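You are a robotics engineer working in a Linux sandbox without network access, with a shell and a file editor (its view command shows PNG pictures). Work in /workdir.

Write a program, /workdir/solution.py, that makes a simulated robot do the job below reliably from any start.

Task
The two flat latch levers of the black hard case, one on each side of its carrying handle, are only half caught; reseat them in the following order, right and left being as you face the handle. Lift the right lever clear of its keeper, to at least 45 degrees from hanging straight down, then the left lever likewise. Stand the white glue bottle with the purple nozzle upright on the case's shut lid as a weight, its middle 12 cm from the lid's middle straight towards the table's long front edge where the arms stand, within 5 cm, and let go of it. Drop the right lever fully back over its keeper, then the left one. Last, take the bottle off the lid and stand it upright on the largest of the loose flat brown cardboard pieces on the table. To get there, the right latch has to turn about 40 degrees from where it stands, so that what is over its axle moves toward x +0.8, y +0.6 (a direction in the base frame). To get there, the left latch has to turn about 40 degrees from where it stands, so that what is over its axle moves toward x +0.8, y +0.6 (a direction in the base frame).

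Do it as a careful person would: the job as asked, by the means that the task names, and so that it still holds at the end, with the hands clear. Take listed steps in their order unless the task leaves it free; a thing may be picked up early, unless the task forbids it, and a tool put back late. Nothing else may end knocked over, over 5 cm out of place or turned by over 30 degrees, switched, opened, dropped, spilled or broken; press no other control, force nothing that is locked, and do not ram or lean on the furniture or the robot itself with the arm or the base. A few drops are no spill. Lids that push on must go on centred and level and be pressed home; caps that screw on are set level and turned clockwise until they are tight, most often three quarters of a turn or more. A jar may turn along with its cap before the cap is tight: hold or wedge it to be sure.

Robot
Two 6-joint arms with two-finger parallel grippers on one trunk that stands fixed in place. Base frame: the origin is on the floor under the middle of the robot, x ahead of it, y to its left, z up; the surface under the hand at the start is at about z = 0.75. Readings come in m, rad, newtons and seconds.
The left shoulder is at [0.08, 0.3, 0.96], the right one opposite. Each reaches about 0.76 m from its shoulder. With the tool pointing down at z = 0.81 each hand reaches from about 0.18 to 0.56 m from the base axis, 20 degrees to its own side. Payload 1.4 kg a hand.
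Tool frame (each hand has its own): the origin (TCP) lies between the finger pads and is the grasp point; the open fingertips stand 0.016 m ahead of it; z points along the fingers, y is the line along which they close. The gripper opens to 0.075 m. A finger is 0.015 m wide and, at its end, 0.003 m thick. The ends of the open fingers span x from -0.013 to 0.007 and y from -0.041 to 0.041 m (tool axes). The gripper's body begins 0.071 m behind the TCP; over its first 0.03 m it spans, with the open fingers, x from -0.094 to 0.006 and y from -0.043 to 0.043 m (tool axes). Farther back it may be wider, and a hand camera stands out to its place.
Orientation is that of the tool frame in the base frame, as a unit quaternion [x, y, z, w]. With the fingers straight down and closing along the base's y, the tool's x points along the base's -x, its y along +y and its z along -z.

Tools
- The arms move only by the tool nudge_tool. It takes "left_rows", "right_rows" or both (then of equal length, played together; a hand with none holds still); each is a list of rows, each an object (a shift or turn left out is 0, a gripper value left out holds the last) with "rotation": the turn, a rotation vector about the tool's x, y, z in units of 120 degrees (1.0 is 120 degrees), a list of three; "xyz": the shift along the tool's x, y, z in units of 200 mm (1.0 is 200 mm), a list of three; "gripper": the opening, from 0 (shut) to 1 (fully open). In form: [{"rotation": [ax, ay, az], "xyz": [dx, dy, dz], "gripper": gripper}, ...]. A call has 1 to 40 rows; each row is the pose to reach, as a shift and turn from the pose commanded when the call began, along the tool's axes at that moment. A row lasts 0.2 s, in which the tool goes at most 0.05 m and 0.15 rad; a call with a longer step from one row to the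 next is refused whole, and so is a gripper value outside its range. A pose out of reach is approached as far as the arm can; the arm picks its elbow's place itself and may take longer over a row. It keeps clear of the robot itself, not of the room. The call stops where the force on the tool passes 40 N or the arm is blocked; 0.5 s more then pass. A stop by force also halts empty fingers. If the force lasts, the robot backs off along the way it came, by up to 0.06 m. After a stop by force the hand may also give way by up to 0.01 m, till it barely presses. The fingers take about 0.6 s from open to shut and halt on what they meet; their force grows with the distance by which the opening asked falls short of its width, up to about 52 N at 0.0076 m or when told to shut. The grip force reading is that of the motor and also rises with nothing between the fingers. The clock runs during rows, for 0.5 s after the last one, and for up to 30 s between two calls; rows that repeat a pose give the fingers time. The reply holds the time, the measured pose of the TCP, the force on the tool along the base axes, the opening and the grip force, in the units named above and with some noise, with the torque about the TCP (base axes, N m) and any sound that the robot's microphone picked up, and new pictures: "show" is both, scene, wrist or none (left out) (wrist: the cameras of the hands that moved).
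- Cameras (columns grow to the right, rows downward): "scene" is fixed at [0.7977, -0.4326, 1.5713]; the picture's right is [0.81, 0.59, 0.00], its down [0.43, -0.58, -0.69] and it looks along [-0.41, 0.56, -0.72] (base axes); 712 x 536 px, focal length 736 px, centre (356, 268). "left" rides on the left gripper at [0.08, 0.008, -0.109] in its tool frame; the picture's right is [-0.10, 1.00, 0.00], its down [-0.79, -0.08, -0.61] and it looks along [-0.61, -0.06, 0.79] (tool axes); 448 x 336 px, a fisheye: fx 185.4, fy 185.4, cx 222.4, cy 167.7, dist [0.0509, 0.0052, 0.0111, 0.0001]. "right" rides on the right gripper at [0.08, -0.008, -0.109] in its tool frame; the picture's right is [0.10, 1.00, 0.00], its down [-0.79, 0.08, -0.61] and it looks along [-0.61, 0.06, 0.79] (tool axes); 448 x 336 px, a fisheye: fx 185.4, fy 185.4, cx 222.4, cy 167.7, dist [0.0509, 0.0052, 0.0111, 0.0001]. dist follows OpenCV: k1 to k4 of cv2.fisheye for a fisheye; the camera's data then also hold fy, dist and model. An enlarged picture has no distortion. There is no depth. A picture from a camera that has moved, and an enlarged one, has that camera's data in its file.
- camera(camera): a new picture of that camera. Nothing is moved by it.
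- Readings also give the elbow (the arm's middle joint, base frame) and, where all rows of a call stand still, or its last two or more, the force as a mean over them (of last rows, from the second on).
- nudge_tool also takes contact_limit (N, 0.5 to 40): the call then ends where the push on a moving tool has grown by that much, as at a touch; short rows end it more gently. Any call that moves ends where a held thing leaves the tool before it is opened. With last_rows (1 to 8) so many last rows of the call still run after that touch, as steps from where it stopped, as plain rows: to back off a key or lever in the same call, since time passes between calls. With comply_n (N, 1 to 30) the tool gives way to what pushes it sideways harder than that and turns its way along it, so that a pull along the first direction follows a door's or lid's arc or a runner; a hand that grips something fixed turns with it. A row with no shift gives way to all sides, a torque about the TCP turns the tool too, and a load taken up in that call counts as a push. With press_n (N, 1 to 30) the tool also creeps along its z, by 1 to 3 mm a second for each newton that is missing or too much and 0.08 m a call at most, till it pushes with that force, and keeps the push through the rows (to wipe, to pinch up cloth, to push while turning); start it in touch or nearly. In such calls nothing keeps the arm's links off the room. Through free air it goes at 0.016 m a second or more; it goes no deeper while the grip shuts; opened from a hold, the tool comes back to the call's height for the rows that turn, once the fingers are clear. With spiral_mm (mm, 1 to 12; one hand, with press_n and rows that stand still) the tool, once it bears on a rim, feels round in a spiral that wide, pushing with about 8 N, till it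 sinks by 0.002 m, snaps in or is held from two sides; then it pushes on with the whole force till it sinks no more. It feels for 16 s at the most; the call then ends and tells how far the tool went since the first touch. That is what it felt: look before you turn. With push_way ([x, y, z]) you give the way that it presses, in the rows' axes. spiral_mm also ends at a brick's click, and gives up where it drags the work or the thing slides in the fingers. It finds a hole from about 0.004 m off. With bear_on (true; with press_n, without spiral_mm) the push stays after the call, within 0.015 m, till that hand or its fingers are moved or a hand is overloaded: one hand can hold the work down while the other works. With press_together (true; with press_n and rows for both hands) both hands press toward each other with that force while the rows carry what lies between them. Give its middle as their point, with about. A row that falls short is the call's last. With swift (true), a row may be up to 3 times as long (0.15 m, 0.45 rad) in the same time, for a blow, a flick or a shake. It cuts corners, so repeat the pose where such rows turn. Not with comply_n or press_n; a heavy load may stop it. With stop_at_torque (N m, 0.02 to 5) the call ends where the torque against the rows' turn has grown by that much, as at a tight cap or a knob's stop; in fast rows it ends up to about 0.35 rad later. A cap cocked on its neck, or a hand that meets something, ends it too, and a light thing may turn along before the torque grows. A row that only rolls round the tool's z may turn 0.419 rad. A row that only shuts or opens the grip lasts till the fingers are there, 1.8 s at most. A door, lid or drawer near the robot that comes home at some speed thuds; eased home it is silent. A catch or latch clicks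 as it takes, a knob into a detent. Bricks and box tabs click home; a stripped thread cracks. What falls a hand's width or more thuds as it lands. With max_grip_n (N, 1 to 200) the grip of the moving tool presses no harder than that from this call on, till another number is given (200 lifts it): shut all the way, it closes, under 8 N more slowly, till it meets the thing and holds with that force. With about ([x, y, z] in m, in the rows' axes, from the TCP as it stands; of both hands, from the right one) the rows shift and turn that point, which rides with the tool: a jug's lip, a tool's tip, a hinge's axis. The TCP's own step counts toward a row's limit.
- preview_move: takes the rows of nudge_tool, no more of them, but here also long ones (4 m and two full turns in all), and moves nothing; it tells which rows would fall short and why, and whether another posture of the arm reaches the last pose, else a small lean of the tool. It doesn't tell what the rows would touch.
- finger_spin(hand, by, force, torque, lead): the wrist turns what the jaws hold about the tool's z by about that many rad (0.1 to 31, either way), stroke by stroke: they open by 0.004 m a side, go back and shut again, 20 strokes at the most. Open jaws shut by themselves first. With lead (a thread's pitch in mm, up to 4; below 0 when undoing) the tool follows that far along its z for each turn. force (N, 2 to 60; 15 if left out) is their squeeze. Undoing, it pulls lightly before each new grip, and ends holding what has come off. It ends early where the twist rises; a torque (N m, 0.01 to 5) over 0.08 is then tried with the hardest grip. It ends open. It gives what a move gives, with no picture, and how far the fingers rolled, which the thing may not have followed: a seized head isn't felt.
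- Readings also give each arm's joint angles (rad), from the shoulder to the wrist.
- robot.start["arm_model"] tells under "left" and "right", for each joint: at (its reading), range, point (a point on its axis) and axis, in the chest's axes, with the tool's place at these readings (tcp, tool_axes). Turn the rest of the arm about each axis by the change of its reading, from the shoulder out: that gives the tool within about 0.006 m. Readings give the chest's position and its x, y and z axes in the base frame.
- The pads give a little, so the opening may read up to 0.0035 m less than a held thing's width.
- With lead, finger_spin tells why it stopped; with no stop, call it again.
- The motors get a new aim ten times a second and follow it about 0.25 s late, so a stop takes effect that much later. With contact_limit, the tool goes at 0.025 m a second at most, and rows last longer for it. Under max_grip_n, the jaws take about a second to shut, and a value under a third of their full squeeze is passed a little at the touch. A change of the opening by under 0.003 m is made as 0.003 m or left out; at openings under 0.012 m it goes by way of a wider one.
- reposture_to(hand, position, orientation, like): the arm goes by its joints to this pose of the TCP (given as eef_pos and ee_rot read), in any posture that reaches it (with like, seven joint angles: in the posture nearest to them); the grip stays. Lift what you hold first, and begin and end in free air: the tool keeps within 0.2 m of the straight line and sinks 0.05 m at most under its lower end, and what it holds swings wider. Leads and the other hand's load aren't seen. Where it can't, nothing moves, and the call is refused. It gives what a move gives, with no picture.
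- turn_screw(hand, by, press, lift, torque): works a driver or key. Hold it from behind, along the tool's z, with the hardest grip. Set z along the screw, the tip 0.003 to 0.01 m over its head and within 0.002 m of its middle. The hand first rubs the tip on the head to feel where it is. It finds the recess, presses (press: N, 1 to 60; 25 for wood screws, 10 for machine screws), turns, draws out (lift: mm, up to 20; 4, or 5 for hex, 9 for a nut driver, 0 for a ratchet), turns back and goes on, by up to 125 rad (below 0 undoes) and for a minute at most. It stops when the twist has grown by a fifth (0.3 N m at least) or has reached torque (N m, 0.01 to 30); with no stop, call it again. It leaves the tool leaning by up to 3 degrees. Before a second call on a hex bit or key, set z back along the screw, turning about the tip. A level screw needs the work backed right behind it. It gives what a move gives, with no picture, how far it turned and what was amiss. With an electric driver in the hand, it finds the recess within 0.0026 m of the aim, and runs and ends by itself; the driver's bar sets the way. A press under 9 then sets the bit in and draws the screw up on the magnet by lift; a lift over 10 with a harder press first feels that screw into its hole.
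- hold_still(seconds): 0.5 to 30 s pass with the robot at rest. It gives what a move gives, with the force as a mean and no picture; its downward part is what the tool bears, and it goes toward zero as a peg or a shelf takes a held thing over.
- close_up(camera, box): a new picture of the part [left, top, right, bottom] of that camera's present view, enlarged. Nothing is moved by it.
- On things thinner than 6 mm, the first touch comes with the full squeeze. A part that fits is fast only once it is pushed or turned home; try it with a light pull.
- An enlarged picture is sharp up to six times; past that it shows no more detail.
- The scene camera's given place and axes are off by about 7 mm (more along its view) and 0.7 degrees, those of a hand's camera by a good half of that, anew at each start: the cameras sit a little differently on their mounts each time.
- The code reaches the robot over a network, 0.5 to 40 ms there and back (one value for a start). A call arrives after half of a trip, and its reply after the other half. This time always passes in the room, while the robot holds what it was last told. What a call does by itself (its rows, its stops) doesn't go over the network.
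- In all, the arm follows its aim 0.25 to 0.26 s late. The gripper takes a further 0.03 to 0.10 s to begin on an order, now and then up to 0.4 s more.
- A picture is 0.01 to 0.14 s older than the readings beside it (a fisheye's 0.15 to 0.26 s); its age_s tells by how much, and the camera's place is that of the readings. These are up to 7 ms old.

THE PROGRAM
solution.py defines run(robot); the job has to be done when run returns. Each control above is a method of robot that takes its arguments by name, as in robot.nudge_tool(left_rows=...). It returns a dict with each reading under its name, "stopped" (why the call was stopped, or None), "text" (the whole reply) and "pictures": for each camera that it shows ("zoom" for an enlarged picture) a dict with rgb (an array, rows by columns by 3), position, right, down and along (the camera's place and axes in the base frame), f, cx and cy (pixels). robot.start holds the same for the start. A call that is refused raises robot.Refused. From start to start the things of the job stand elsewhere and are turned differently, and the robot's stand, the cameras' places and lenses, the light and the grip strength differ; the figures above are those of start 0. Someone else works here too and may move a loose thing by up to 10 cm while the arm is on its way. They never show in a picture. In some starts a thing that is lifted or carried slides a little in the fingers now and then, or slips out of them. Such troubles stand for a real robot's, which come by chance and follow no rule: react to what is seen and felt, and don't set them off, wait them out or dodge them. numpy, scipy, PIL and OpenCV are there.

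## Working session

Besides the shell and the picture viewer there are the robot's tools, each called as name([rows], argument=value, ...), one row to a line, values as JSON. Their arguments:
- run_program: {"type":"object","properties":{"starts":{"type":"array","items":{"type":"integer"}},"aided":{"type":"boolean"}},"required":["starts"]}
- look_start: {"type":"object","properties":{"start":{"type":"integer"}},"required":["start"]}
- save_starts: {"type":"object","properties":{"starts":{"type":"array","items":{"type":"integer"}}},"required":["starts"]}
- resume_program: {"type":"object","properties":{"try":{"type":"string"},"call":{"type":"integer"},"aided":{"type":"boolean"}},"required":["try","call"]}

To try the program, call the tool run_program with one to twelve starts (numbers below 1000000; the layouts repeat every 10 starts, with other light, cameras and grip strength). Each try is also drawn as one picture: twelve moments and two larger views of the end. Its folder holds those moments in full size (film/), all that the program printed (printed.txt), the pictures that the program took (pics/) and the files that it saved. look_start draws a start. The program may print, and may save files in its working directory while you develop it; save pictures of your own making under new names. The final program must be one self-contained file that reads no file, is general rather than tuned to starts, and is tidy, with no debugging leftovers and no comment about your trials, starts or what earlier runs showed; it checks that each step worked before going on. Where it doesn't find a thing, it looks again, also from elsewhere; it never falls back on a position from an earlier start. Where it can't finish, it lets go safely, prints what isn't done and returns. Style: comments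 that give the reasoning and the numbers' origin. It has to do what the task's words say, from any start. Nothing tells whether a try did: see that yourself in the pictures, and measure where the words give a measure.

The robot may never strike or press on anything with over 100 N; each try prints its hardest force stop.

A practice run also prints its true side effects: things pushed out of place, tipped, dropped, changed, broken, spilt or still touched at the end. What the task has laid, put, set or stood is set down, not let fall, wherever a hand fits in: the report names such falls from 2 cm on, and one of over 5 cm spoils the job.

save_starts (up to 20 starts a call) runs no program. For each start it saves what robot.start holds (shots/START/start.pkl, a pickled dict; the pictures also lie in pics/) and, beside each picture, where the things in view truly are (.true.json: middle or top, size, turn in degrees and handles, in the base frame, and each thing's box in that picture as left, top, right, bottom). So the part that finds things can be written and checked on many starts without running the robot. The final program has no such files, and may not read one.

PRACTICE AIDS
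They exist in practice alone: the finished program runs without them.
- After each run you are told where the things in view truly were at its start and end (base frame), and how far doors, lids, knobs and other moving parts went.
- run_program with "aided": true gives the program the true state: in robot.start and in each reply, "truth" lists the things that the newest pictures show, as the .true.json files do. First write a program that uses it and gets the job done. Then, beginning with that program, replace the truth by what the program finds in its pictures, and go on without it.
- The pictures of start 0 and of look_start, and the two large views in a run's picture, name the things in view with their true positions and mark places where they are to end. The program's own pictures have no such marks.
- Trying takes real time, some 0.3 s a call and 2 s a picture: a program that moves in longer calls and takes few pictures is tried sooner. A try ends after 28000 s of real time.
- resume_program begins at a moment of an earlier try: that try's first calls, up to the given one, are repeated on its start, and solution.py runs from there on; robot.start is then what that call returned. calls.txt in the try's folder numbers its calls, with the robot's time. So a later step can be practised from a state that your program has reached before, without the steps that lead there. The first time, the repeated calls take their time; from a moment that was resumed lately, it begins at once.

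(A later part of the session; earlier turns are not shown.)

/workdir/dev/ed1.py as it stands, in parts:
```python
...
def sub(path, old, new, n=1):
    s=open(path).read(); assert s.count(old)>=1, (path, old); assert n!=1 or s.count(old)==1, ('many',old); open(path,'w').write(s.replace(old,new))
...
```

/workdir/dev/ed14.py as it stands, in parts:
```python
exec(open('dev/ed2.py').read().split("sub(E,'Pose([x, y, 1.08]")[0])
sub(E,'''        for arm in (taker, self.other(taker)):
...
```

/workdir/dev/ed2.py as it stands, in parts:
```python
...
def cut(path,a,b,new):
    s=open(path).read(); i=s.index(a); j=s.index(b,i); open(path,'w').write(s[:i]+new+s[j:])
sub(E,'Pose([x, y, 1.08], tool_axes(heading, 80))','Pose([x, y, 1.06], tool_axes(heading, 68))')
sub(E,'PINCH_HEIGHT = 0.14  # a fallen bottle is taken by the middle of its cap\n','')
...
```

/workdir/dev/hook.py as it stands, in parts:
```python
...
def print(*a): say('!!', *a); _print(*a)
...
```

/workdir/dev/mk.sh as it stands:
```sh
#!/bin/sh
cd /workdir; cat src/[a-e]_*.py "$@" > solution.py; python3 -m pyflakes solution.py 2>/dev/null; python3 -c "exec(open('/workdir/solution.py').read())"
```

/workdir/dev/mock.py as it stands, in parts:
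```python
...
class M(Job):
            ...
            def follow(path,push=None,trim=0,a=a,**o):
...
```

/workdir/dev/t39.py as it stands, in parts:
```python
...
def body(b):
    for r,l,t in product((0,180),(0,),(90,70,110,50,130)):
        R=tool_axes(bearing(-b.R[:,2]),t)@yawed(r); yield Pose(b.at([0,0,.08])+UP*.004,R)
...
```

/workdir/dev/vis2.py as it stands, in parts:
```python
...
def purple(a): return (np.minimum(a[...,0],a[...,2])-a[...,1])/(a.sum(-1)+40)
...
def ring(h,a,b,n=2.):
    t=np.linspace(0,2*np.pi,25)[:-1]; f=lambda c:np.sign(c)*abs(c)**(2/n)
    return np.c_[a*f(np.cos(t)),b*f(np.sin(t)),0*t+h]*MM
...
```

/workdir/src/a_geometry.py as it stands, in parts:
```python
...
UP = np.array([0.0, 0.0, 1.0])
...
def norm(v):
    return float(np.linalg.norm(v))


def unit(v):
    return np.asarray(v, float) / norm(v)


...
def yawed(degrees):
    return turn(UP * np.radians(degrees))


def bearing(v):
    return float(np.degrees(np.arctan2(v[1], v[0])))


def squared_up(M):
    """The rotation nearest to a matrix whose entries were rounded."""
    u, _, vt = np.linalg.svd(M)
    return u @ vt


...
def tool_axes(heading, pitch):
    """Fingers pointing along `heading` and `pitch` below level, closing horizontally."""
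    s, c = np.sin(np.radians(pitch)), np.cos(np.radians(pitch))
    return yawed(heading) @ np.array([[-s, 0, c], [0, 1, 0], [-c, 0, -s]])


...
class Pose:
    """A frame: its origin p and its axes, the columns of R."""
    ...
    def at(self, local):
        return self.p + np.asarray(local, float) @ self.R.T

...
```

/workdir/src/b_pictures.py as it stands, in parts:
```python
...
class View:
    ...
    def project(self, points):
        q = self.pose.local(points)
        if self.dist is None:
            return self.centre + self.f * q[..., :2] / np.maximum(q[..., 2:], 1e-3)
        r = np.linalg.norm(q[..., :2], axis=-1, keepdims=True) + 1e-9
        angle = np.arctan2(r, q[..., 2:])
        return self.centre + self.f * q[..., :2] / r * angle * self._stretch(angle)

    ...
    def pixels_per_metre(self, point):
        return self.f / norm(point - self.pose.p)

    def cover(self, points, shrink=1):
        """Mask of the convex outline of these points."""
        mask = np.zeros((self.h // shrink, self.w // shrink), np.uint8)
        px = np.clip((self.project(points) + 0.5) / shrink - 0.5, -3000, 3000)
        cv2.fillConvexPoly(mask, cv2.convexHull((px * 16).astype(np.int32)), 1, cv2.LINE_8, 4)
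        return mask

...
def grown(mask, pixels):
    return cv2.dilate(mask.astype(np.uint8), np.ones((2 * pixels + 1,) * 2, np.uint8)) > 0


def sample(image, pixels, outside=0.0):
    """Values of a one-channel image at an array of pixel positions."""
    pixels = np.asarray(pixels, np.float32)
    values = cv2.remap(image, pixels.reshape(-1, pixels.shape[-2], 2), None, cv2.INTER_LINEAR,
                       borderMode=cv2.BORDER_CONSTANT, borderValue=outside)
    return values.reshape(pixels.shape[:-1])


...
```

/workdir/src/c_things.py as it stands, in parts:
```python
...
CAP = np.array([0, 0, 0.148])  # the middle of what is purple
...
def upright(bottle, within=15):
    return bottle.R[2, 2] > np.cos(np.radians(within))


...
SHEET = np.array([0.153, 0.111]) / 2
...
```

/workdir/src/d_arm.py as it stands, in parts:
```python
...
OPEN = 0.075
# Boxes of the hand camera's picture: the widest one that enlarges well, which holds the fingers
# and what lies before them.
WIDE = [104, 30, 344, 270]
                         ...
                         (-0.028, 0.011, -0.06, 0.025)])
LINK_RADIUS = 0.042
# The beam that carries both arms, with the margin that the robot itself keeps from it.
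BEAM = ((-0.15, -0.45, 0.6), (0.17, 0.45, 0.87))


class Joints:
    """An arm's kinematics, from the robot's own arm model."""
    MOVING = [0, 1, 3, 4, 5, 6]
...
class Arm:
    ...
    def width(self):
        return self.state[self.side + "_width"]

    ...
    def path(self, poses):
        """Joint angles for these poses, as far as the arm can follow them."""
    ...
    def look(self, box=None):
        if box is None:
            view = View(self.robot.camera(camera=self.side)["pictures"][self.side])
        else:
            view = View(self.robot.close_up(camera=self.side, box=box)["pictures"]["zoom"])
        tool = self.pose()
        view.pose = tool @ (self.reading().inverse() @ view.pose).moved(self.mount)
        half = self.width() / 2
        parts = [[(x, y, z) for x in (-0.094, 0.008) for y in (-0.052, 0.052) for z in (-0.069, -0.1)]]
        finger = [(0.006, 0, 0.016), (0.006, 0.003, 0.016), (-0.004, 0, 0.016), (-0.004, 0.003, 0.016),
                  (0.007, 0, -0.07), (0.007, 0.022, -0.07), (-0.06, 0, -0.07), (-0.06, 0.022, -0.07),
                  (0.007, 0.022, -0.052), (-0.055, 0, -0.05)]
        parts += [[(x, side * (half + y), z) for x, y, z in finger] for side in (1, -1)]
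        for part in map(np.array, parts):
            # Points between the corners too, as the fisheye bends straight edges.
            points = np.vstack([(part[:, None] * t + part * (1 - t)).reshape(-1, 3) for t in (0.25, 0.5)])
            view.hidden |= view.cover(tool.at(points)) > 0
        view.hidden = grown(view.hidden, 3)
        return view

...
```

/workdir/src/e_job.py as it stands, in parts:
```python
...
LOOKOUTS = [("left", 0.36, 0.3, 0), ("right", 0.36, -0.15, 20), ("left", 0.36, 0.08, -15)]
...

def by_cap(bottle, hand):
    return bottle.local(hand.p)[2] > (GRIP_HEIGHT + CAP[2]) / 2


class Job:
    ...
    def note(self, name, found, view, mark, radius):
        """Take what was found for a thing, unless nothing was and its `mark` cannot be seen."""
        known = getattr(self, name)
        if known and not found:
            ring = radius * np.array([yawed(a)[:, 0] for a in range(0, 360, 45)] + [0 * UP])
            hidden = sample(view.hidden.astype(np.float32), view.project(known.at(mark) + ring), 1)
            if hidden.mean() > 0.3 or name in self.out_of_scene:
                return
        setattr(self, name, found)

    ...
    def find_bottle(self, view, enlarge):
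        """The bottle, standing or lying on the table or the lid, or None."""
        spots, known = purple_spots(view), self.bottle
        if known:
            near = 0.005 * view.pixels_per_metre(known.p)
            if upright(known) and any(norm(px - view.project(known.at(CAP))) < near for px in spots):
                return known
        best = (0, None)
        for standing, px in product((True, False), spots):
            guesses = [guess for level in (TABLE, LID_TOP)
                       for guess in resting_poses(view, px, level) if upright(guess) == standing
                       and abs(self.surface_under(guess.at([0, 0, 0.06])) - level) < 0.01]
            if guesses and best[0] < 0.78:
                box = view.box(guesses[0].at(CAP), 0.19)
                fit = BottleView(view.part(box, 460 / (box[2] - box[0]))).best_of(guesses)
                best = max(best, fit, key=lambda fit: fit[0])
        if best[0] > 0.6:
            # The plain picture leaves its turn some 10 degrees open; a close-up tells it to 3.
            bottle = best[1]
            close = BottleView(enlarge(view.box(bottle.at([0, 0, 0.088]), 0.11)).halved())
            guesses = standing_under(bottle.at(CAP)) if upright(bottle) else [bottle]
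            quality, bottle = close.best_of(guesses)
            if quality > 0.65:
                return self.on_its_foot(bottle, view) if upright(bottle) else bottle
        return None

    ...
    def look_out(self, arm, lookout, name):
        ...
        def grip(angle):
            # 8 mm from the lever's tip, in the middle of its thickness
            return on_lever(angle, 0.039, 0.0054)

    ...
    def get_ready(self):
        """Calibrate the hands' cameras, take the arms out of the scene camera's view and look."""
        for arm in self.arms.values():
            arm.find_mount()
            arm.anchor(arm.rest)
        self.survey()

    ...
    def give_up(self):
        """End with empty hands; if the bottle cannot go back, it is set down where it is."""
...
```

run_program(starts=[2,5,11], aided=true)

```text
start 2: the program ran to its end; ended at 80 s after 53 calls; force stops 0; side effects: none; picture: runs/027_start2/film.png
truly, at the start (base frame, m): right latch middle [0.686, -0.058, 0.86], turned to 19.6 degrees (shut 0.0, open 70.0); left latch middle [0.553, 0.132, 0.86], turned to 19.6 degrees (shut 0.0, open 70.0); glue bottle middle [0.478, -0.051, 0.837], turned -91.0 degrees; case lid middle [0.769, 0.142, 0.898], turned to 0.4 degrees (shut 0.0, open 112.0); cardboard sheet middle [0.36, 0.166, 0.751], turned -25.0 degrees; pencil middle [0.48, 0.34, 0.754], turned -70.0 degrees; cardboard offcut middle [0.471, 0.521, 0.751], turned -130.0 degrees; pen pot middle [0.61, 0.46, 0.799], turned -90.0 degrees; cardboard offcut middle [0.391, 0.619, 0.751], turned -65.0 degrees; carrying handle middle [0.627, 0.042, 0.793], turned to 0.0 degrees (shut 0.0, open 90.0); wooden ball middle [0.724, -0.192, 0.778], turned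 -90.0 degrees; eraser middle [0.515, 0.635, 0.756], turned -105.0 degrees; mug middle [0.63, 0.62, 0.797], turned 40.0 degrees; case computer middle [0.771, 0.143, 0.806], turned -55.0 degrees; wooden ball middle [0.805, -0.407, 0.86], turned 89.0 degrees; craft stick middle [0.495, -0.7, 0.751], turned -78.0 degrees
truly, at the end (base frame, m): right latch middle [0.686, -0.058, 0.86], turned to 19.6 degrees (shut 0.0, open 70.0); left latch middle [0.553, 0.132, 0.86], turned to 19.6 degrees (shut 0.0, open 70.0); glue bottle middle [0.418, -0.185, 0.837], turned -109.0 degrees; case lid middle [0.769, 0.142, 0.898], turned to 0.4 degrees (shut 0.0, open 112.0); cardboard sheet middle [0.36, 0.166, 0.751], turned -25.0 degrees; cardboard offcut middle [0.391, 0.619, 0.751], turned -65.0 degrees; cardboard offcut middle [0.471, 0.521, 0.751], turned -130.0 degrees; pencil middle [0.48, 0.34, 0.754], turned -70.0 degrees; eraser middle [0.515, 0.635, 0.756], turned -105.0 degrees; craft stick middle [0.495, -0.7, 0.751], turned -78.0 degrees; pen pot middle [0.61, 0.46, 0.799], turned -90.0 degrees; mug middle [0.63, 0.62, 0.797], turned 40.0 degrees
truly, parts that move: right latch turns from 0 (shut) to 70 (open) degrees: 19.6 at the start, 19.6 to 19.6 on the way, 19.6 at the end; left latch turns from 0 (shut) to 70 (open) degrees: 19.6 at the start, 19.6 to 19.6 on the way, 19.6 at the end; case lid turns from 0 (shut) to 112 (open) degrees: 0.4 at the start, 0.4 to 0.4 on the way, 0.4 at the end; carrying handle turns from 0 (shut) to 90 (open) degrees: 0 at the start, 0 to 0 on the way, 0 at the end
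took left 0.0288 pitch 30.323167134716797 heading -44.62409233949771
  now [0.392, -0.138, 0.837] 0 seen [ 380.9 -127.3  750. ]
took right 0.0288 pitch 30.48633121911281 heading 30.414275558310916
  now [0.418, -0.185, 0.837] 0 seen [ 407.5 -175.3  750. ]

start 5: the program ran to its end; ended at 82 s after 54 calls; force stops 0; side effects: none; picture: runs/027_start5/film.png
truly, at the start (base frame, m): right latch middle [0.686, -0.108, 0.86], turned to 19.6 degrees (shut 0.0, open 70.0); left latch middle [0.553, 0.082, 0.86], turned to 19.6 degrees (shut 0.0, open 70.0); glue bottle middle [0.463, -0.164, 0.837], turned -168.0 degrees; case lid middle [0.769, 0.092, 0.898], turned to 0.4 degrees (shut 0.0, open 112.0); cardboard sheet middle [0.321, -0.047, 0.751], turned -54.0 degrees; pencil middle [0.48, 0.29, 0.754], turned -70.0 degrees; cardboard offcut middle [0.471, 0.471, 0.751], turned -130.0 degrees; pen pot middle [0.61, 0.41, 0.799], turned -90.0 degrees; cardboard offcut middle [0.391, 0.569, 0.751], turned -65.0 degrees; eraser middle [0.515, 0.585, 0.756], turned -105.0 degrees; wooden ball middle [0.724, -0.242, 0.778], turned -90.0 degrees; mug middle [0.63, 0.57, 0.797], turned 40.0 degrees; carrying handle middle [0.627, -0.008, 0.793], turned to 0.0 degrees (shut 0.0, open 90.0); wooden ball middle [0.805, -0.457, 0.86], turned 89.0 degrees; case computer middle [0.771, 0.093, 0.806], turned -55.0 degrees
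truly, at the end (base frame, m): right latch middle [0.686, -0.108, 0.86], turned to 19.6 degrees (shut 0.0, open 70.0); left latch middle [0.553, 0.082, 0.86], turned to 19.6 degrees (shut 0.0, open 70.0); glue bottle middle [0.407, -0.146, 0.837], turned 171.0 degrees; case lid middle [0.769, 0.092, 0.898], turned to 0.4 degrees (shut 0.0, open 112.0); cardboard sheet middle [0.321, -0.047, 0.751], turned -54.0 degrees; cardboard offcut middle [0.391, 0.569, 0.751], turned -65.0 degrees; cardboard offcut middle [0.471, 0.471, 0.751], turned -130.0 degrees; eraser middle [0.515, 0.585, 0.756], turned -105.0 degrees; pencil middle [0.48, 0.29, 0.754], turned -70.0 degrees; craft stick middle [0.495, -0.75, 0.751], turned -78.0 degrees; pen pot middle [0.61, 0.41, 0.799], turned -90.0 degrees; mug middle [0.63, 0.57, 0.797], turned 40.0 degrees
truly, parts that move: right latch turns from 0 (shut) to 70 (open) degrees: 19.6 at the start, 19.6 to 19.6 on the way, 19.6 at the end; left latch turns from 0 (shut) to 70 (open) degrees: 19.6 at the start, 19.6 to 19.6 on the way, 19.6 at the end; case lid turns from 0 (shut) to 112 (open) degrees: 0.4 at the start, 0.4 to 0.4 on the way, 0.4 at the end; carrying handle turns from 0 (shut) to 90 (open) degrees: 0 at the start, 0 to 0 on the way, 0 at the end
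took left 0.0288 pitch 30.495353595457697 heading -44.73505549139157
  now [0.385, -0.198, 0.837] 0 seen [ 382.2 -199.2  750. ]
took right 0.0286 pitch 45.2660963544817 heading 14.79707569777272
  now [0.407, -0.146, 0.837] 0 seen [ 406.  -146.7  750. ]

start 11: the program ran to its end; ended at 84 s after 54 calls; force stops 0; side effects: none; picture: runs/027_start11/film.png
truly, at the start (base frame, m): right latch middle [0.736, -0.008, 0.86], turned to 19.6 degrees (shut 0.0, open 70.0); left latch middle [0.603, 0.182, 0.86], turned to 19.6 degrees (shut 0.0, open 70.0); glue bottle middle [0.513, -0.086, 0.837], turned -48.0 degrees; case lid middle [0.819, 0.192, 0.898], turned to 0.4 degrees (shut 0.0, open 112.0); cardboard sheet middle [0.37, 0.197, 0.751], turned -70.0 degrees; pencil middle [0.53, 0.39, 0.754], turned -70.0 degrees; cardboard offcut middle [0.521, 0.571, 0.751], turned -130.0 degrees; pen pot middle [0.66, 0.51, 0.799], turned -90.0 degrees; carrying handle middle [0.677, 0.092, 0.793], turned to 0.0 degrees (shut 0.0, open 90.0); cardboard offcut middle [0.441, 0.669, 0.751], turned -65.0 degrees; craft stick middle [0.545, -0.65, 0.751], turned -78.0 degrees; wooden ball middle [0.774, -0.142, 0.778], turned -90.0 degrees; eraser middle [0.565, 0.685, 0.756], turned -105.0 degrees; case computer middle [0.821, 0.193, 0.806], turned -55.0 degrees
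truly, at the end (base frame, m): right latch middle [0.736, -0.008, 0.86], turned to 19.6 degrees (shut 0.0, open 70.0); left latch middle [0.603, 0.182, 0.86], turned to 19.6 degrees (shut 0.0, open 70.0); glue bottle middle [0.504, -0.011, 0.837], turned -41.0 degrees; case lid middle [0.819, 0.192, 0.898], turned to 0.4 degrees (shut 0.0, open 112.0); cardboard sheet middle [0.37, 0.197, 0.751], turned -70.0 degrees; cardboard offcut middle [0.441, 0.669, 0.751], turned -65.0 degrees; cardboard offcut middle [0.521, 0.571, 0.751], turned -130.0 degrees; pencil middle [0.53, 0.39, 0.754], turned -70.0 degrees; craft stick middle [0.545, -0.65, 0.751], turned -78.0 degrees
truly, parts that move: right latch turns from 0 (shut) to 70 (open) degrees: 19.6 at the start, 19.6 to 19.6 on the way, 19.6 at the end; left latch turns from 0 (shut) to 70 (open) degrees: 19.6 at the start, 19.6 to 19.6 on the way, 19.6 at the end; case lid turns from 0 (shut) to 112 (open) degrees: 0.4 at the start, 0.4 to 0.4 on the way, 0.4 at the end; carrying handle turns from 0 (shut) to 90 (open) degrees: 0 at the start, 0 to 0 on the way, 0 at the end
took left 0.0289 pitch 30.84817286513084 heading -44.590799838950424
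  now [0.405, -0.037, 0.837] 0 seen [405.5 -51.  750. ]
took right 0.0289 pitch 30.700486215588136 heading 30.359434864530233
  now [0.504, -0.011, 0.837] 0 seen [503.3 -26.1 750. ]
```

```bash
cd /workdir; cat > dev/blind.py <<'EOF'
_fc, _fs, _fb = find_case, find_sheet, Job.find_bottle
def MAIN(J):
    J.get_ready()
    for name in ('bottle', 'sheet', 'case'):
        known = getattr(J, name)
        for side, x, y, heading in LOOKOUTS:
            setattr(J, name, None)
            try:
                J.look_out(J.arms[side], Pose([x, y, 1.06], tool_axes(heading, 68)), name)
                f = getattr(J, name)
                print(name, side, x, y, 'found', f and (f.p - known.p) * 1e3, f and round(bearing(f.R[:, 0]) - bearing(known.R[:, 0])))
            except Setback as why:
                print('  setback', why); J.give_up()
        setattr(J, name, known)
EOF
dev/mk.sh dev/hook.py dev/blind.py
```

```text
(no output)
```

run_program(starts=[2,5,11], aided=true)

```text
start 2: the program ran to its end; ended at 87 s after 36 calls; force stops 0; side effects: none; picture: runs/028_start2/film.png
truly, at the start (base frame, m): right latch middle [0.686, -0.058, 0.86], turned to 19.6 degrees (shut 0.0, open 70.0); left latch middle [0.553, 0.132, 0.86], turned to 19.6 degrees (shut 0.0, open 70.0); glue bottle middle [0.478, -0.051, 0.837], turned -91.0 degrees; case lid middle [0.769, 0.142, 0.898], turned to 0.4 degrees (shut 0.0, open 112.0); cardboard sheet middle [0.36, 0.166, 0.751], turned -25.0 degrees; pencil middle [0.48, 0.34, 0.754], turned -70.0 degrees; cardboard offcut middle [0.471, 0.521, 0.751], turned -130.0 degrees; pen pot middle [0.61, 0.46, 0.799], turned -90.0 degrees; cardboard offcut middle [0.391, 0.619, 0.751], turned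 -65.0 degrees; carrying handle middle [0.627, 0.042, 0.793], turned to 0.0 degrees (shut 0.0, open 90.0); wooden ball middle [0.724, -0.192, 0.778], turned -90.0 degrees; eraser middle [0.515, 0.635, 0.756], turned -105.0 degrees; mug middle [0.63, 0.62, 0.797], turned 40.0 degrees; case computer middle [0.771, 0.143, 0.806], turned -55.0 degrees; wooden ball middle [0.805, -0.407, 0.86], turned 89.0 degrees; craft stick middle [0.495, -0.7, 0.751], turned -78.0 degrees
truly, at the end (base frame, m): right latch middle [0.686, -0.058, 0.86], turned to 19.6 degrees (shut 0.0, open 70.0); left latch middle [0.553, 0.132, 0.86], turned to 19.6 degrees (shut 0.0, open 70.0); glue bottle middle [0.478, -0.051, 0.837], turned -91.0 degrees; case lid middle [0.769, 0.142, 0.898], turned to 0.4 degrees (shut 0.0, open 112.0); cardboard sheet middle [0.36, 0.166, 0.751], turned -25.0 degrees; cardboard offcut middle [0.391, 0.619, 0.751], turned -65.0 degrees; cardboard offcut middle [0.471, 0.521, 0.751], turned -130.0 degrees; pencil middle [0.48, 0.34, 0.754], turned -70.0 degrees; eraser middle [0.515, 0.635, 0.756], turned -105.0 degrees; craft stick middle [0.495, -0.7, 0.751], turned -78.0 degrees; pen pot middle [0.61, 0.46, 0.799], turned -90.0 degrees; mug middle [0.63, 0.62, 0.797], turned 40.0 degrees
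truly, parts that move: right latch turns from 0 (shut) to 70 (open) degrees: 19.6 at the start, 19.6 to 19.6 on the way, 19.6 at the end; left latch turns from 0 (shut) to 70 (open) degrees: 19.6 at the start, 19.6 to 19.6 on the way, 19.6 at the end; case lid turns from 0 (shut) to 112 (open) degrees: 0.4 at the start, 0.4 to 0.4 on the way, 0.4 at the end; carrying handle turns from 0 (shut) to 90 (open) degrees: 0 at the start, 0 to 0 on the way, 0 at the end
bottle left 0.36 0.3 found [ 34.6 -31.9   0. ] 0
bottle right 0.36 -0.15 found [  1.4 -17.7   0. ] 3
bottle left 0.36 0.08 found [ 28.3 -35.4   0. ] 0
sheet left 0.36 0.3 found [ 40.1 -22.7   0. ] 1
sheet right 0.36 -0.15 found [ -4.1 -51.8   0. ] 6
sheet left 0.36 0.08 found [ 30.8 -39.4   0. ] -1
case left 0.36 0.3 found [ 50.  -18.9   0. ] 0
case right 0.36 -0.15 found [  5.2 -16.3   0. ] 9
case left 0.36 0.08 found [ 37.2 -30.7   0. ] 3

start 5: the program ran to its end; ended at 87 s after 36 calls; force stops 0; side effects: none; picture: runs/028_start5/film.png
truly, at the start (base frame, m): right latch middle [0.686, -0.108, 0.86], turned to 19.6 degrees (shut 0.0, open 70.0); left latch middle [0.553, 0.082, 0.86], turned to 19.6 degrees (shut 0.0, open 70.0); glue bottle middle [0.463, -0.164, 0.837], turned -168.0 degrees; case lid middle [0.769, 0.092, 0.898], turned to 0.4 degrees (shut 0.0, open 112.0); cardboard sheet middle [0.321, -0.047, 0.751], turned -54.0 degrees; pencil middle [0.48, 0.29, 0.754], turned -70.0 degrees; cardboard offcut middle [0.471, 0.471, 0.751], turned -130.0 degrees; pen pot middle [0.61, 0.41, 0.799], turned -90.0 degrees; cardboard offcut middle [0.391, 0.569, 0.751], turned -65.0 degrees; eraser middle [0.515, 0.585, 0.756], turned -105.0 degrees; wooden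 ball middle [0.724, -0.242, 0.778], turned -90.0 degrees; mug middle [0.63, 0.57, 0.797], turned 40.0 degrees; carrying handle middle [0.627, -0.008, 0.793], turned to 0.0 degrees (shut 0.0, open 90.0); wooden ball middle [0.805, -0.457, 0.86], turned 89.0 degrees; case computer middle [0.771, 0.093, 0.806], turned -55.0 degrees
truly, at the end (base frame, m): right latch middle [0.686, -0.108, 0.86], turned to 19.6 degrees (shut 0.0, open 70.0); left latch middle [0.553, 0.082, 0.86], turned to 19.6 degrees (shut 0.0, open 70.0); glue bottle middle [0.463, -0.164, 0.837], turned -168.0 degrees; case lid middle [0.769, 0.092, 0.898], turned to 0.4 degrees (shut 0.0, open 112.0); cardboard sheet middle [0.321, -0.047, 0.751], turned -54.0 degrees; cardboard offcut middle [0.391, 0.569, 0.751], turned -65.0 degrees; cardboard offcut middle [0.471, 0.471, 0.751], turned -130.0 degrees; eraser middle [0.515, 0.585, 0.756], turned -105.0 degrees; pencil middle [0.48, 0.29, 0.754], turned -70.0 degrees; craft stick middle [0.495, -0.75, 0.751], turned -78.0 degrees; pen pot middle [0.61, 0.41, 0.799], turned -90.0 degrees; mug middle [0.63, 0.57, 0.797], turned 40.0 degrees
truly, parts that move: right latch turns from 0 (shut) to 70 (open) degrees: 19.6 at the start, 19.6 to 19.6 on the way, 19.6 at the end; left latch turns from 0 (shut) to 70 (open) degrees: 19.6 at the start, 19.6 to 19.6 on the way, 19.6 at the end; case lid turns from 0 (shut) to 112 (open) degrees: 0.4 at the start, 0.4 to 0.4 on the way, 0.4 at the end; carrying handle turns from 0 (shut) to 90 (open) degrees: 0 at the start, 0 to 0 on the way, 0 at the end
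bottle left 0.36 0.3 found [6.6 0.8 0. ] -12
bottle right 0.36 -0.15 found [ 9.6 11.8  0. ] -14
bottle left 0.36 0.08 found [3.3 2.  0. ] 1
sheet left 0.36 0.3 found [ 6.7 -4.6  0. ] -1
sheet right 0.36 -0.15 found [11.7 16.8  0. ] 3
sheet left 0.36 0.08 found [ 7.  -2.6  0. ] 1
case left 0.36 0.3 found [7.1 1.2 0. ] 2
case right 0.36 -0.15 found [30.9 31.6  0. ] 0
case left 0.36 0.08 found [ 9. -3.  0.] 5

start 11: the program ran to its end; ended at 88 s after 36 calls; force stops 0; side effects: none; picture: runs/028_start11/film.png
truly, at the start (base frame, m): right latch middle [0.736, -0.008, 0.86], turned to 19.6 degrees (shut 0.0, open 70.0); left latch middle [0.603, 0.182, 0.86], turned to 19.6 degrees (shut 0.0, open 70.0); glue bottle middle [0.513, -0.086, 0.837], turned -48.0 degrees; case lid middle [0.819, 0.192, 0.898], turned to 0.4 degrees (shut 0.0, open 112.0); cardboard sheet middle [0.37, 0.197, 0.751], turned -70.0 degrees; pencil middle [0.53, 0.39, 0.754], turned -70.0 degrees; cardboard offcut middle [0.521, 0.571, 0.751], turned -130.0 degrees; pen pot middle [0.66, 0.51, 0.799], turned -90.0 degrees; carrying handle middle [0.677, 0.092, 0.793], turned to 0.0 degrees (shut 0.0, open 90.0); cardboard offcut middle [0.441, 0.669, 0.751], turned -65.0 degrees; craft stick middle [0.545, -0.65, 0.751], turned -78.0 degrees; wooden ball middle [0.774, -0.142, 0.778], turned -90.0 degrees; eraser middle [0.565, 0.685, 0.756], turned -105.0 degrees; case computer middle [0.821, 0.193, 0.806], turned -55.0 degrees
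truly, at the end (base frame, m): right latch middle [0.736, -0.008, 0.86], turned to 19.6 degrees (shut 0.0, open 70.0); left latch middle [0.603, 0.182, 0.86], turned to 19.6 degrees (shut 0.0, open 70.0); glue bottle middle [0.513, -0.086, 0.837], turned -48.0 degrees; case lid middle [0.819, 0.192, 0.898], turned to 0.4 degrees (shut 0.0, open 112.0); cardboard sheet middle [0.37, 0.197, 0.751], turned -70.0 degrees; cardboard offcut middle [0.441, 0.669, 0.751], turned -65.0 degrees; cardboard offcut middle [0.521, 0.571, 0.751], turned -130.0 degrees; pencil middle [0.53, 0.39, 0.754], turned -70.0 degrees; craft stick middle [0.545, -0.65, 0.751], turned -78.0 degrees
truly, parts that move: right latch turns from 0 (shut) to 70 (open) degrees: 19.6 at the start, 19.6 to 19.6 on the way, 19.6 at the end; left latch turns from 0 (shut) to 70 (open) degrees: 19.6 at the start, 19.6 to 19.6 on the way, 19.6 at the end; case lid turns from 0 (shut) to 112 (open) degrees: 0.4 at the start, 0.4 to 0.4 on the way, 0.4 at the end; carrying handle turns from 0 (shut) to 90 (open) degrees: 0 at the start, 0 to 0 on the way, 0 at the end
bottle left 0.36 0.3 found [ 43.2 -38.4   0. ] 14
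bottle right 0.36 -0.15 found [-22.2  -1.3   0. ] -9
bottle left 0.36 0.08 found [-4.2  5.7  0. ] 17
sheet left 0.36 0.3 found [ -0.8 -14.1   0. ] 3
sheet right 0.36 -0.15 found [-46.  -47.4   0. ] 8
sheet left 0.36 0.08 found None None
case left 0.36 0.3 found [25.1 -8.8  0. ] 5
case right 0.36 -0.15 found None None
case left 0.36 0.08 found None None
```

```bash
cd /workdir; dev/mk.sh; awk 'length>100{print FILENAME":"FNR": "length": "$0}' src/*.py; python3 - <<'EOF'
import re,ast
s=open('/workdir/solution.py').read()
t=ast.parse(s)
names=set()
for n in ast.walk(t):
    if isinstance(n,(ast.FunctionDef,ast.ClassDef)): names.add(n.name)
    if isinstance(n,ast.Name) and isinstance(n.ctx,ast.Store) and n.id.isupper(): names.add(n.id)
    if isinstance(n,ast.Attribute) and isinstance(n.ctx,ast.Store): names.add(n.attr)
for k in sorted(names):
    if len(re.findall(r'\b'+k+r'\b',s))<2: print('unused',k)
EOF
python3 -m pyflakes solution.py; python3 -m pycodestyle --max-line-length=100 solution.py | head
```

```text
src/c_things.py:24: 101: # Boxes to keep clear of, as lowest and highest corner: the case and the room that each lever sweeps.
src/c_things.py:195: 103: BOTTLE_BALLS = np.array([(x, 0, z, 0.022) for x in (-0.012, 0.012) for z in (0.02, 0.045, 0.07, 0.095)]
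src/c_things.py:234: 103:         """Points of the bottle on its outline, their tangents in the picture, and which are purple."""
src/c_things.py:350: 103:     rim = np.array([(x, s) for s in (-1, 1) for x in t] + [(s, y) for s in (-1, 1) for y in t]) * SHEET
src/d_arm.py:173: 101:         """Command these poses one after the other, within nudge_tool's limits for rows and calls."""
src/d_arm.py:249: 103:         parts = [[(x, y, z) for x in (-0.094, 0.008) for y in (-0.052, 0.052) for z in (-0.069, -0.1)]]
src/d_arm.py:250: 103:         finger = [(0.006, 0, 0.016), (0.006, 0.003, 0.016), (-0.004, 0, 0.016), (-0.004, 0.003, 0.016),
src/d_arm.py:251: 101:                   (0.007, 0, -0.07), (0.007, 0.022, -0.07), (-0.06, 0, -0.07), (-0.06, 0.022, -0.07),
src/d_arm.py:256: 106:             points = np.vstack([(part[:, None] * t + part * (1 - t)).reshape(-1, 3) for t in (0.25, 0.5)])
src/d_arm.py:277: 102:     """How far the camera must be moved (tool axes) to see both fingertips where they are, or None."""
src/e_job.py:118: 101:             if upright(known) and any(norm(px - view.project(known.at(CAP))) < near for px in spots):
src/e_job.py:272: 101:         """Correct the hand by its view of the case's front; gives that view, aligned to the case."""
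src/e_job.py:286: 105:         """Make sure by a hand's camera which side has the handle, and learn the scene camera's error."""
src/e_job.py:303: 101:         """Bring the open hand before its lever; gives the placing function and the lever's angle."""
src/e_job.py:365: 102:             arm.follow(arm.path(poses), [force * C @ unit(grip(a + 1) - grip(a - 1)) for a in angles])
src/e_job.py:458: 101:         """Whether the arm can take the bottle by its body, the surer hold for the way to the lid."""
src/e_job.py:550: 102:         # With the fingers before it, a right fit scores 0.55 to 1. A swing has to fit clearly better.
src/e_job.py:607: 102:         disc = np.array([r * yawed(a)[:, 0] for a in range(0, 360, 20) for r in (0.015, 0.03, 0.045)])
src/e_job.py:687: 101:         """The sheet's middle, then places beside it that still leave the whole foot on the sheet."""
unused __matmul__
python3.13: No module named pyflakes
python3.13: No module named pycodestyle
```

```bash
cd /workdir; cat > dev/ed15.py <<'EOF'
exec(open('dev/ed2.py').read().split("sub(E,'Pose([x, y, 1.08]")[0])
D='src/d_arm.py'; A='src/a_geometry.py'
sub(C,'# Boxes to keep clear of, as lowest and highest corner: the case and the room that each lever sweeps.','# Boxes to keep clear of (lowest and highest corner): the case, and what each lever sweeps.')
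sub(C,'''BOTTLE_BALLS = np.array([(x, 0, z, 0.022) for x in (-0.012, 0.012) for z in (0.02, 0.045, 0.07, 0.095)]
                        + [(0, 0, 0.12, 0.02), (0, 0, 0.142, 0.016), (0, 0, 0.168, 0.008)])''','''BOTTLE_BALLS = np.array(
    [(x, 0, z, 0.022) for x in (-0.012, 0.012) for z in (0.02, 0.045, 0.07, 0.095)]
    + [(0, 0, 0.12, 0.02), (0, 0, 0.142, 0.016), (0, 0, 0.168, 0.008)])''')
sub(C,'Points of the bottle on its outline, their tangents in the picture, and which are purple.',"The bottle's outline: its points, their tangents in the picture, and which are purple.")
sub(C,'''    rim = np.array([(x, s) for s in (-1, 1) for x in t] + [(s, y) for s in (-1, 1) for y in t]) * SHEET
''','''    long_sides = np.array([(x, side) for side in (-1, 1) for x in t])
    rim = np.vstack([long_sides, long_sides[:, ::-1]]) * SHEET
''')
sub(D,"Command these poses one after the other, within nudge_tool's limits for rows and calls.","Command these poses in turn, within nudge_tool's limits for rows and calls.")
cut(D,'''        half = self.width() / 2
        parts = ''','''        view.hidden = grown(view.hidden, 3)''','''        finger = FINGER_CORNERS + [0, self.width() / 2, 0]
        for part in (BODY_CORNERS, finger, finger * [1, -1, 1]):
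            # Points between the corners too, as the fisheye bends straight edges.
            points = np.array([part[:, None] * t + part * (1 - t) for t in (0.25, 0.5)])
            view.hidden |= view.cover(tool.at(points.reshape(-1, 3))) > 0
''')
sub(D,'''LINK_RADIUS = 0.042
''','''LINK_RADIUS = 0.042
# Corners of what the gripper's body and one finger cover in the hand camera's picture.
BODY_CORNERS = np.array(list(product((-0.094, 0.008), (-0.052, 0.052), (-0.069, -0.1))))
FINGER_CORNERS = np.array([*product((0.006, -0.004), (0, 0.003), [0.016]),
                           *product((0.007, -0.06), (0, 0.022), [-0.07]),
                           (0.007, 0.022, -0.052), (-0.055, 0, -0.05)])
''')
sub(D,'How far the camera must be moved (tool axes) to see both fingertips where they are, or None.','The shift of the camera (tool axes) that puts both fingertips where they are, or None.')
sub(D,'''# Boxes of the hand camera's picture: the widest one that enlarges well, which holds the fingers
# and what lies before them.''','''# The widest box of a hand camera's picture that enlarges well; it holds the fingers and what
# lies before them.''')
sub(E,'''        if known:
            near = 0.005 * view.pixels_per_metre(known.p)
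            if upright(known) and any(norm(px - view.project(known.at(CAP))) < near for px in spots):
''','''        if known and upright(known):
            near = 0.005 * view.pixels_per_metre(known.p)
            if any(norm(px - view.project(known.at(CAP))) < near for px in spots):
''')
sub(E,"Correct the hand by its view of the case's front; gives that view, aligned to the case.","Correct the hand by its view of the case's front; gives the angle of the lever at y.")
sub(E,"Make sure by a hand's camera which side has the handle, and learn the scene camera's error.","Check by a hand's camera which side has the handle; this tells the scene's error too.")
sub(E,"Bring the open hand before its lever; gives the placing function and the lever's angle.","Bring the open hand before its lever; gives lever_hand and the lever's angle.")
sub(E,'''            arm.follow(arm.path(poses), [force * C @ unit(grip(a + 1) - grip(a - 1)) for a in angles])
''','''            pushes = [force * C @ unit(grip(a + 1) - grip(a - 1)) for a in angles]
            arm.follow(arm.path(poses), pushes)
''')
sub(E,"Whether the arm can take the bottle by its body, the surer hold for the way to the lid.","Whether the arm can take the bottle by its body, which is the surer hold.")
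sub(E,"# With the fingers before it, a right fit scores 0.55 to 1. A swing has to fit clearly better.","# With the fingers before it, a right fit scores 0.55 to 1. A swing must fit clearly better.")
sub(E,'''        disc = np.array([r * yawed(a)[:, 0] for a in range(0, 360, 20) for r in (0.015, 0.03, 0.045)])
''','''        disc = np.vstack([ring(radius, 18) for radius in (0.015, 0.03, 0.045)])
''')
sub(E,'''            ring = radius * np.array([yawed(a)[:, 0] for a in range(0, 360, 45)] + [0 * UP])
            hidden = sample(view.hidden.astype(np.float32), view.project(known.at(mark) + ring), 1)
''','''            points = known.at(mark) + np.vstack([ring(radius, 8), np.zeros(3)])
            hidden = sample(view.hidden.astype(np.float32), view.project(points), 1)
''')
sub(A,'''def squared_up(M):''','''def ring(radius, count):
    """Points spread evenly on a level circle round the origin."""
    return radius * np.array([yawed(360 * k / count)[:, 0] for k in range(count)])


def squared_up(M):''')
sub(E,"The sheet's middle, then places beside it that still leave the whole foot on the sheet.","The sheet's middle, then places beside it that leave the whole foot on the sheet.")
sub(E,'''def by_cap(bottle, hand):
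''','''def by_cap(bottle, hand):
    """Whether this pose of the hand is a grip on the cap rather than on the body."""
''')
EOF
python3 dev/ed15.py; awk 'length>100{print FILENAME":"FNR": "length": "$0}' src/*.py; dev/mk.sh; cd dev; python3 mock.py 60 1; python3 mock.py 40 1 lying | head -12
```

```text
done 60 of 60 takes Counter({2: 35, 3: 25}) worst time 4
done 24 of 40 takes Counter({3: 24, 0: 16}) worst time 12
3 OK  [678.  44.] 35 [376. -77.] 155 [481. 193.] room -1 beam lying right []
5 BAD [678.  -6.] 35 [516. -66.] -38 [372. -59.] room 22 case  right ["d the bottle on the lid': neither hand can move the bottle from where it is"]
6 BAD [678.  -6.] 35 [572.  37.] -48 [423.  22.] room 22 case  right ["d the bottle on the lid': neither hand can move the bottle from where it is"]
9 BAD [628.  -6.] 35 [ 534. -196.] 2 [293.  60.] room 22 case  right ["d the bottle on the lid': neither hand can move the bottle from where it is"]
12 BAD [628.  44.] 35 [444. 110.] 38 [409. 139.] room 22 case  right ["d the bottle on the lid': neither hand can move the bottle from where it is"]
14 BAD [678.  94.] 35 [516.  75.] -46 [334. 107.] room 23 case  right ["d the bottle on the lid': neither hand can move the bottle from where it is"]
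18 BAD [678.  94.] 35 [628. -55.] -33 [384. 151.] room 35 case  left ["n 'lift the right lever': neither hand can move the bottle from where it is"]
19 BAD [628.  94.] 35 [342. -45.] 147 [383.  81.] room 23 case  right ["d the bottle on the lid': neither hand can move the bottle from where it is"]
20 BAD [678.  44.] 35 [535.  17.] 109 [390. 110.] room 23 case  right ["d the bottle on the lid': neither hand can move the bottle from where it is"]
26 BAD [678.  94.] 35 [424.  40.] -14 [457. 259.] room 23 case  right ["d the bottle on the lid': neither hand can move the bottle from where it is"]
28 BAD [678.  94.] 35 [666.  21.] 106 [480. 249.] room 23 case  right ["d the bottle on the lid': neither hand can move the bottle from where it is"]
```

```bash
cd /workdir; dev/mk.sh; cp -r src dev/src_bak5; grep -n "truth\|open(\|pickle\|say(" solution.py; md5sum solution.py
```

```text
b7c6498abb1e9bc46dca202d4d9cc9d8  solution.py
```

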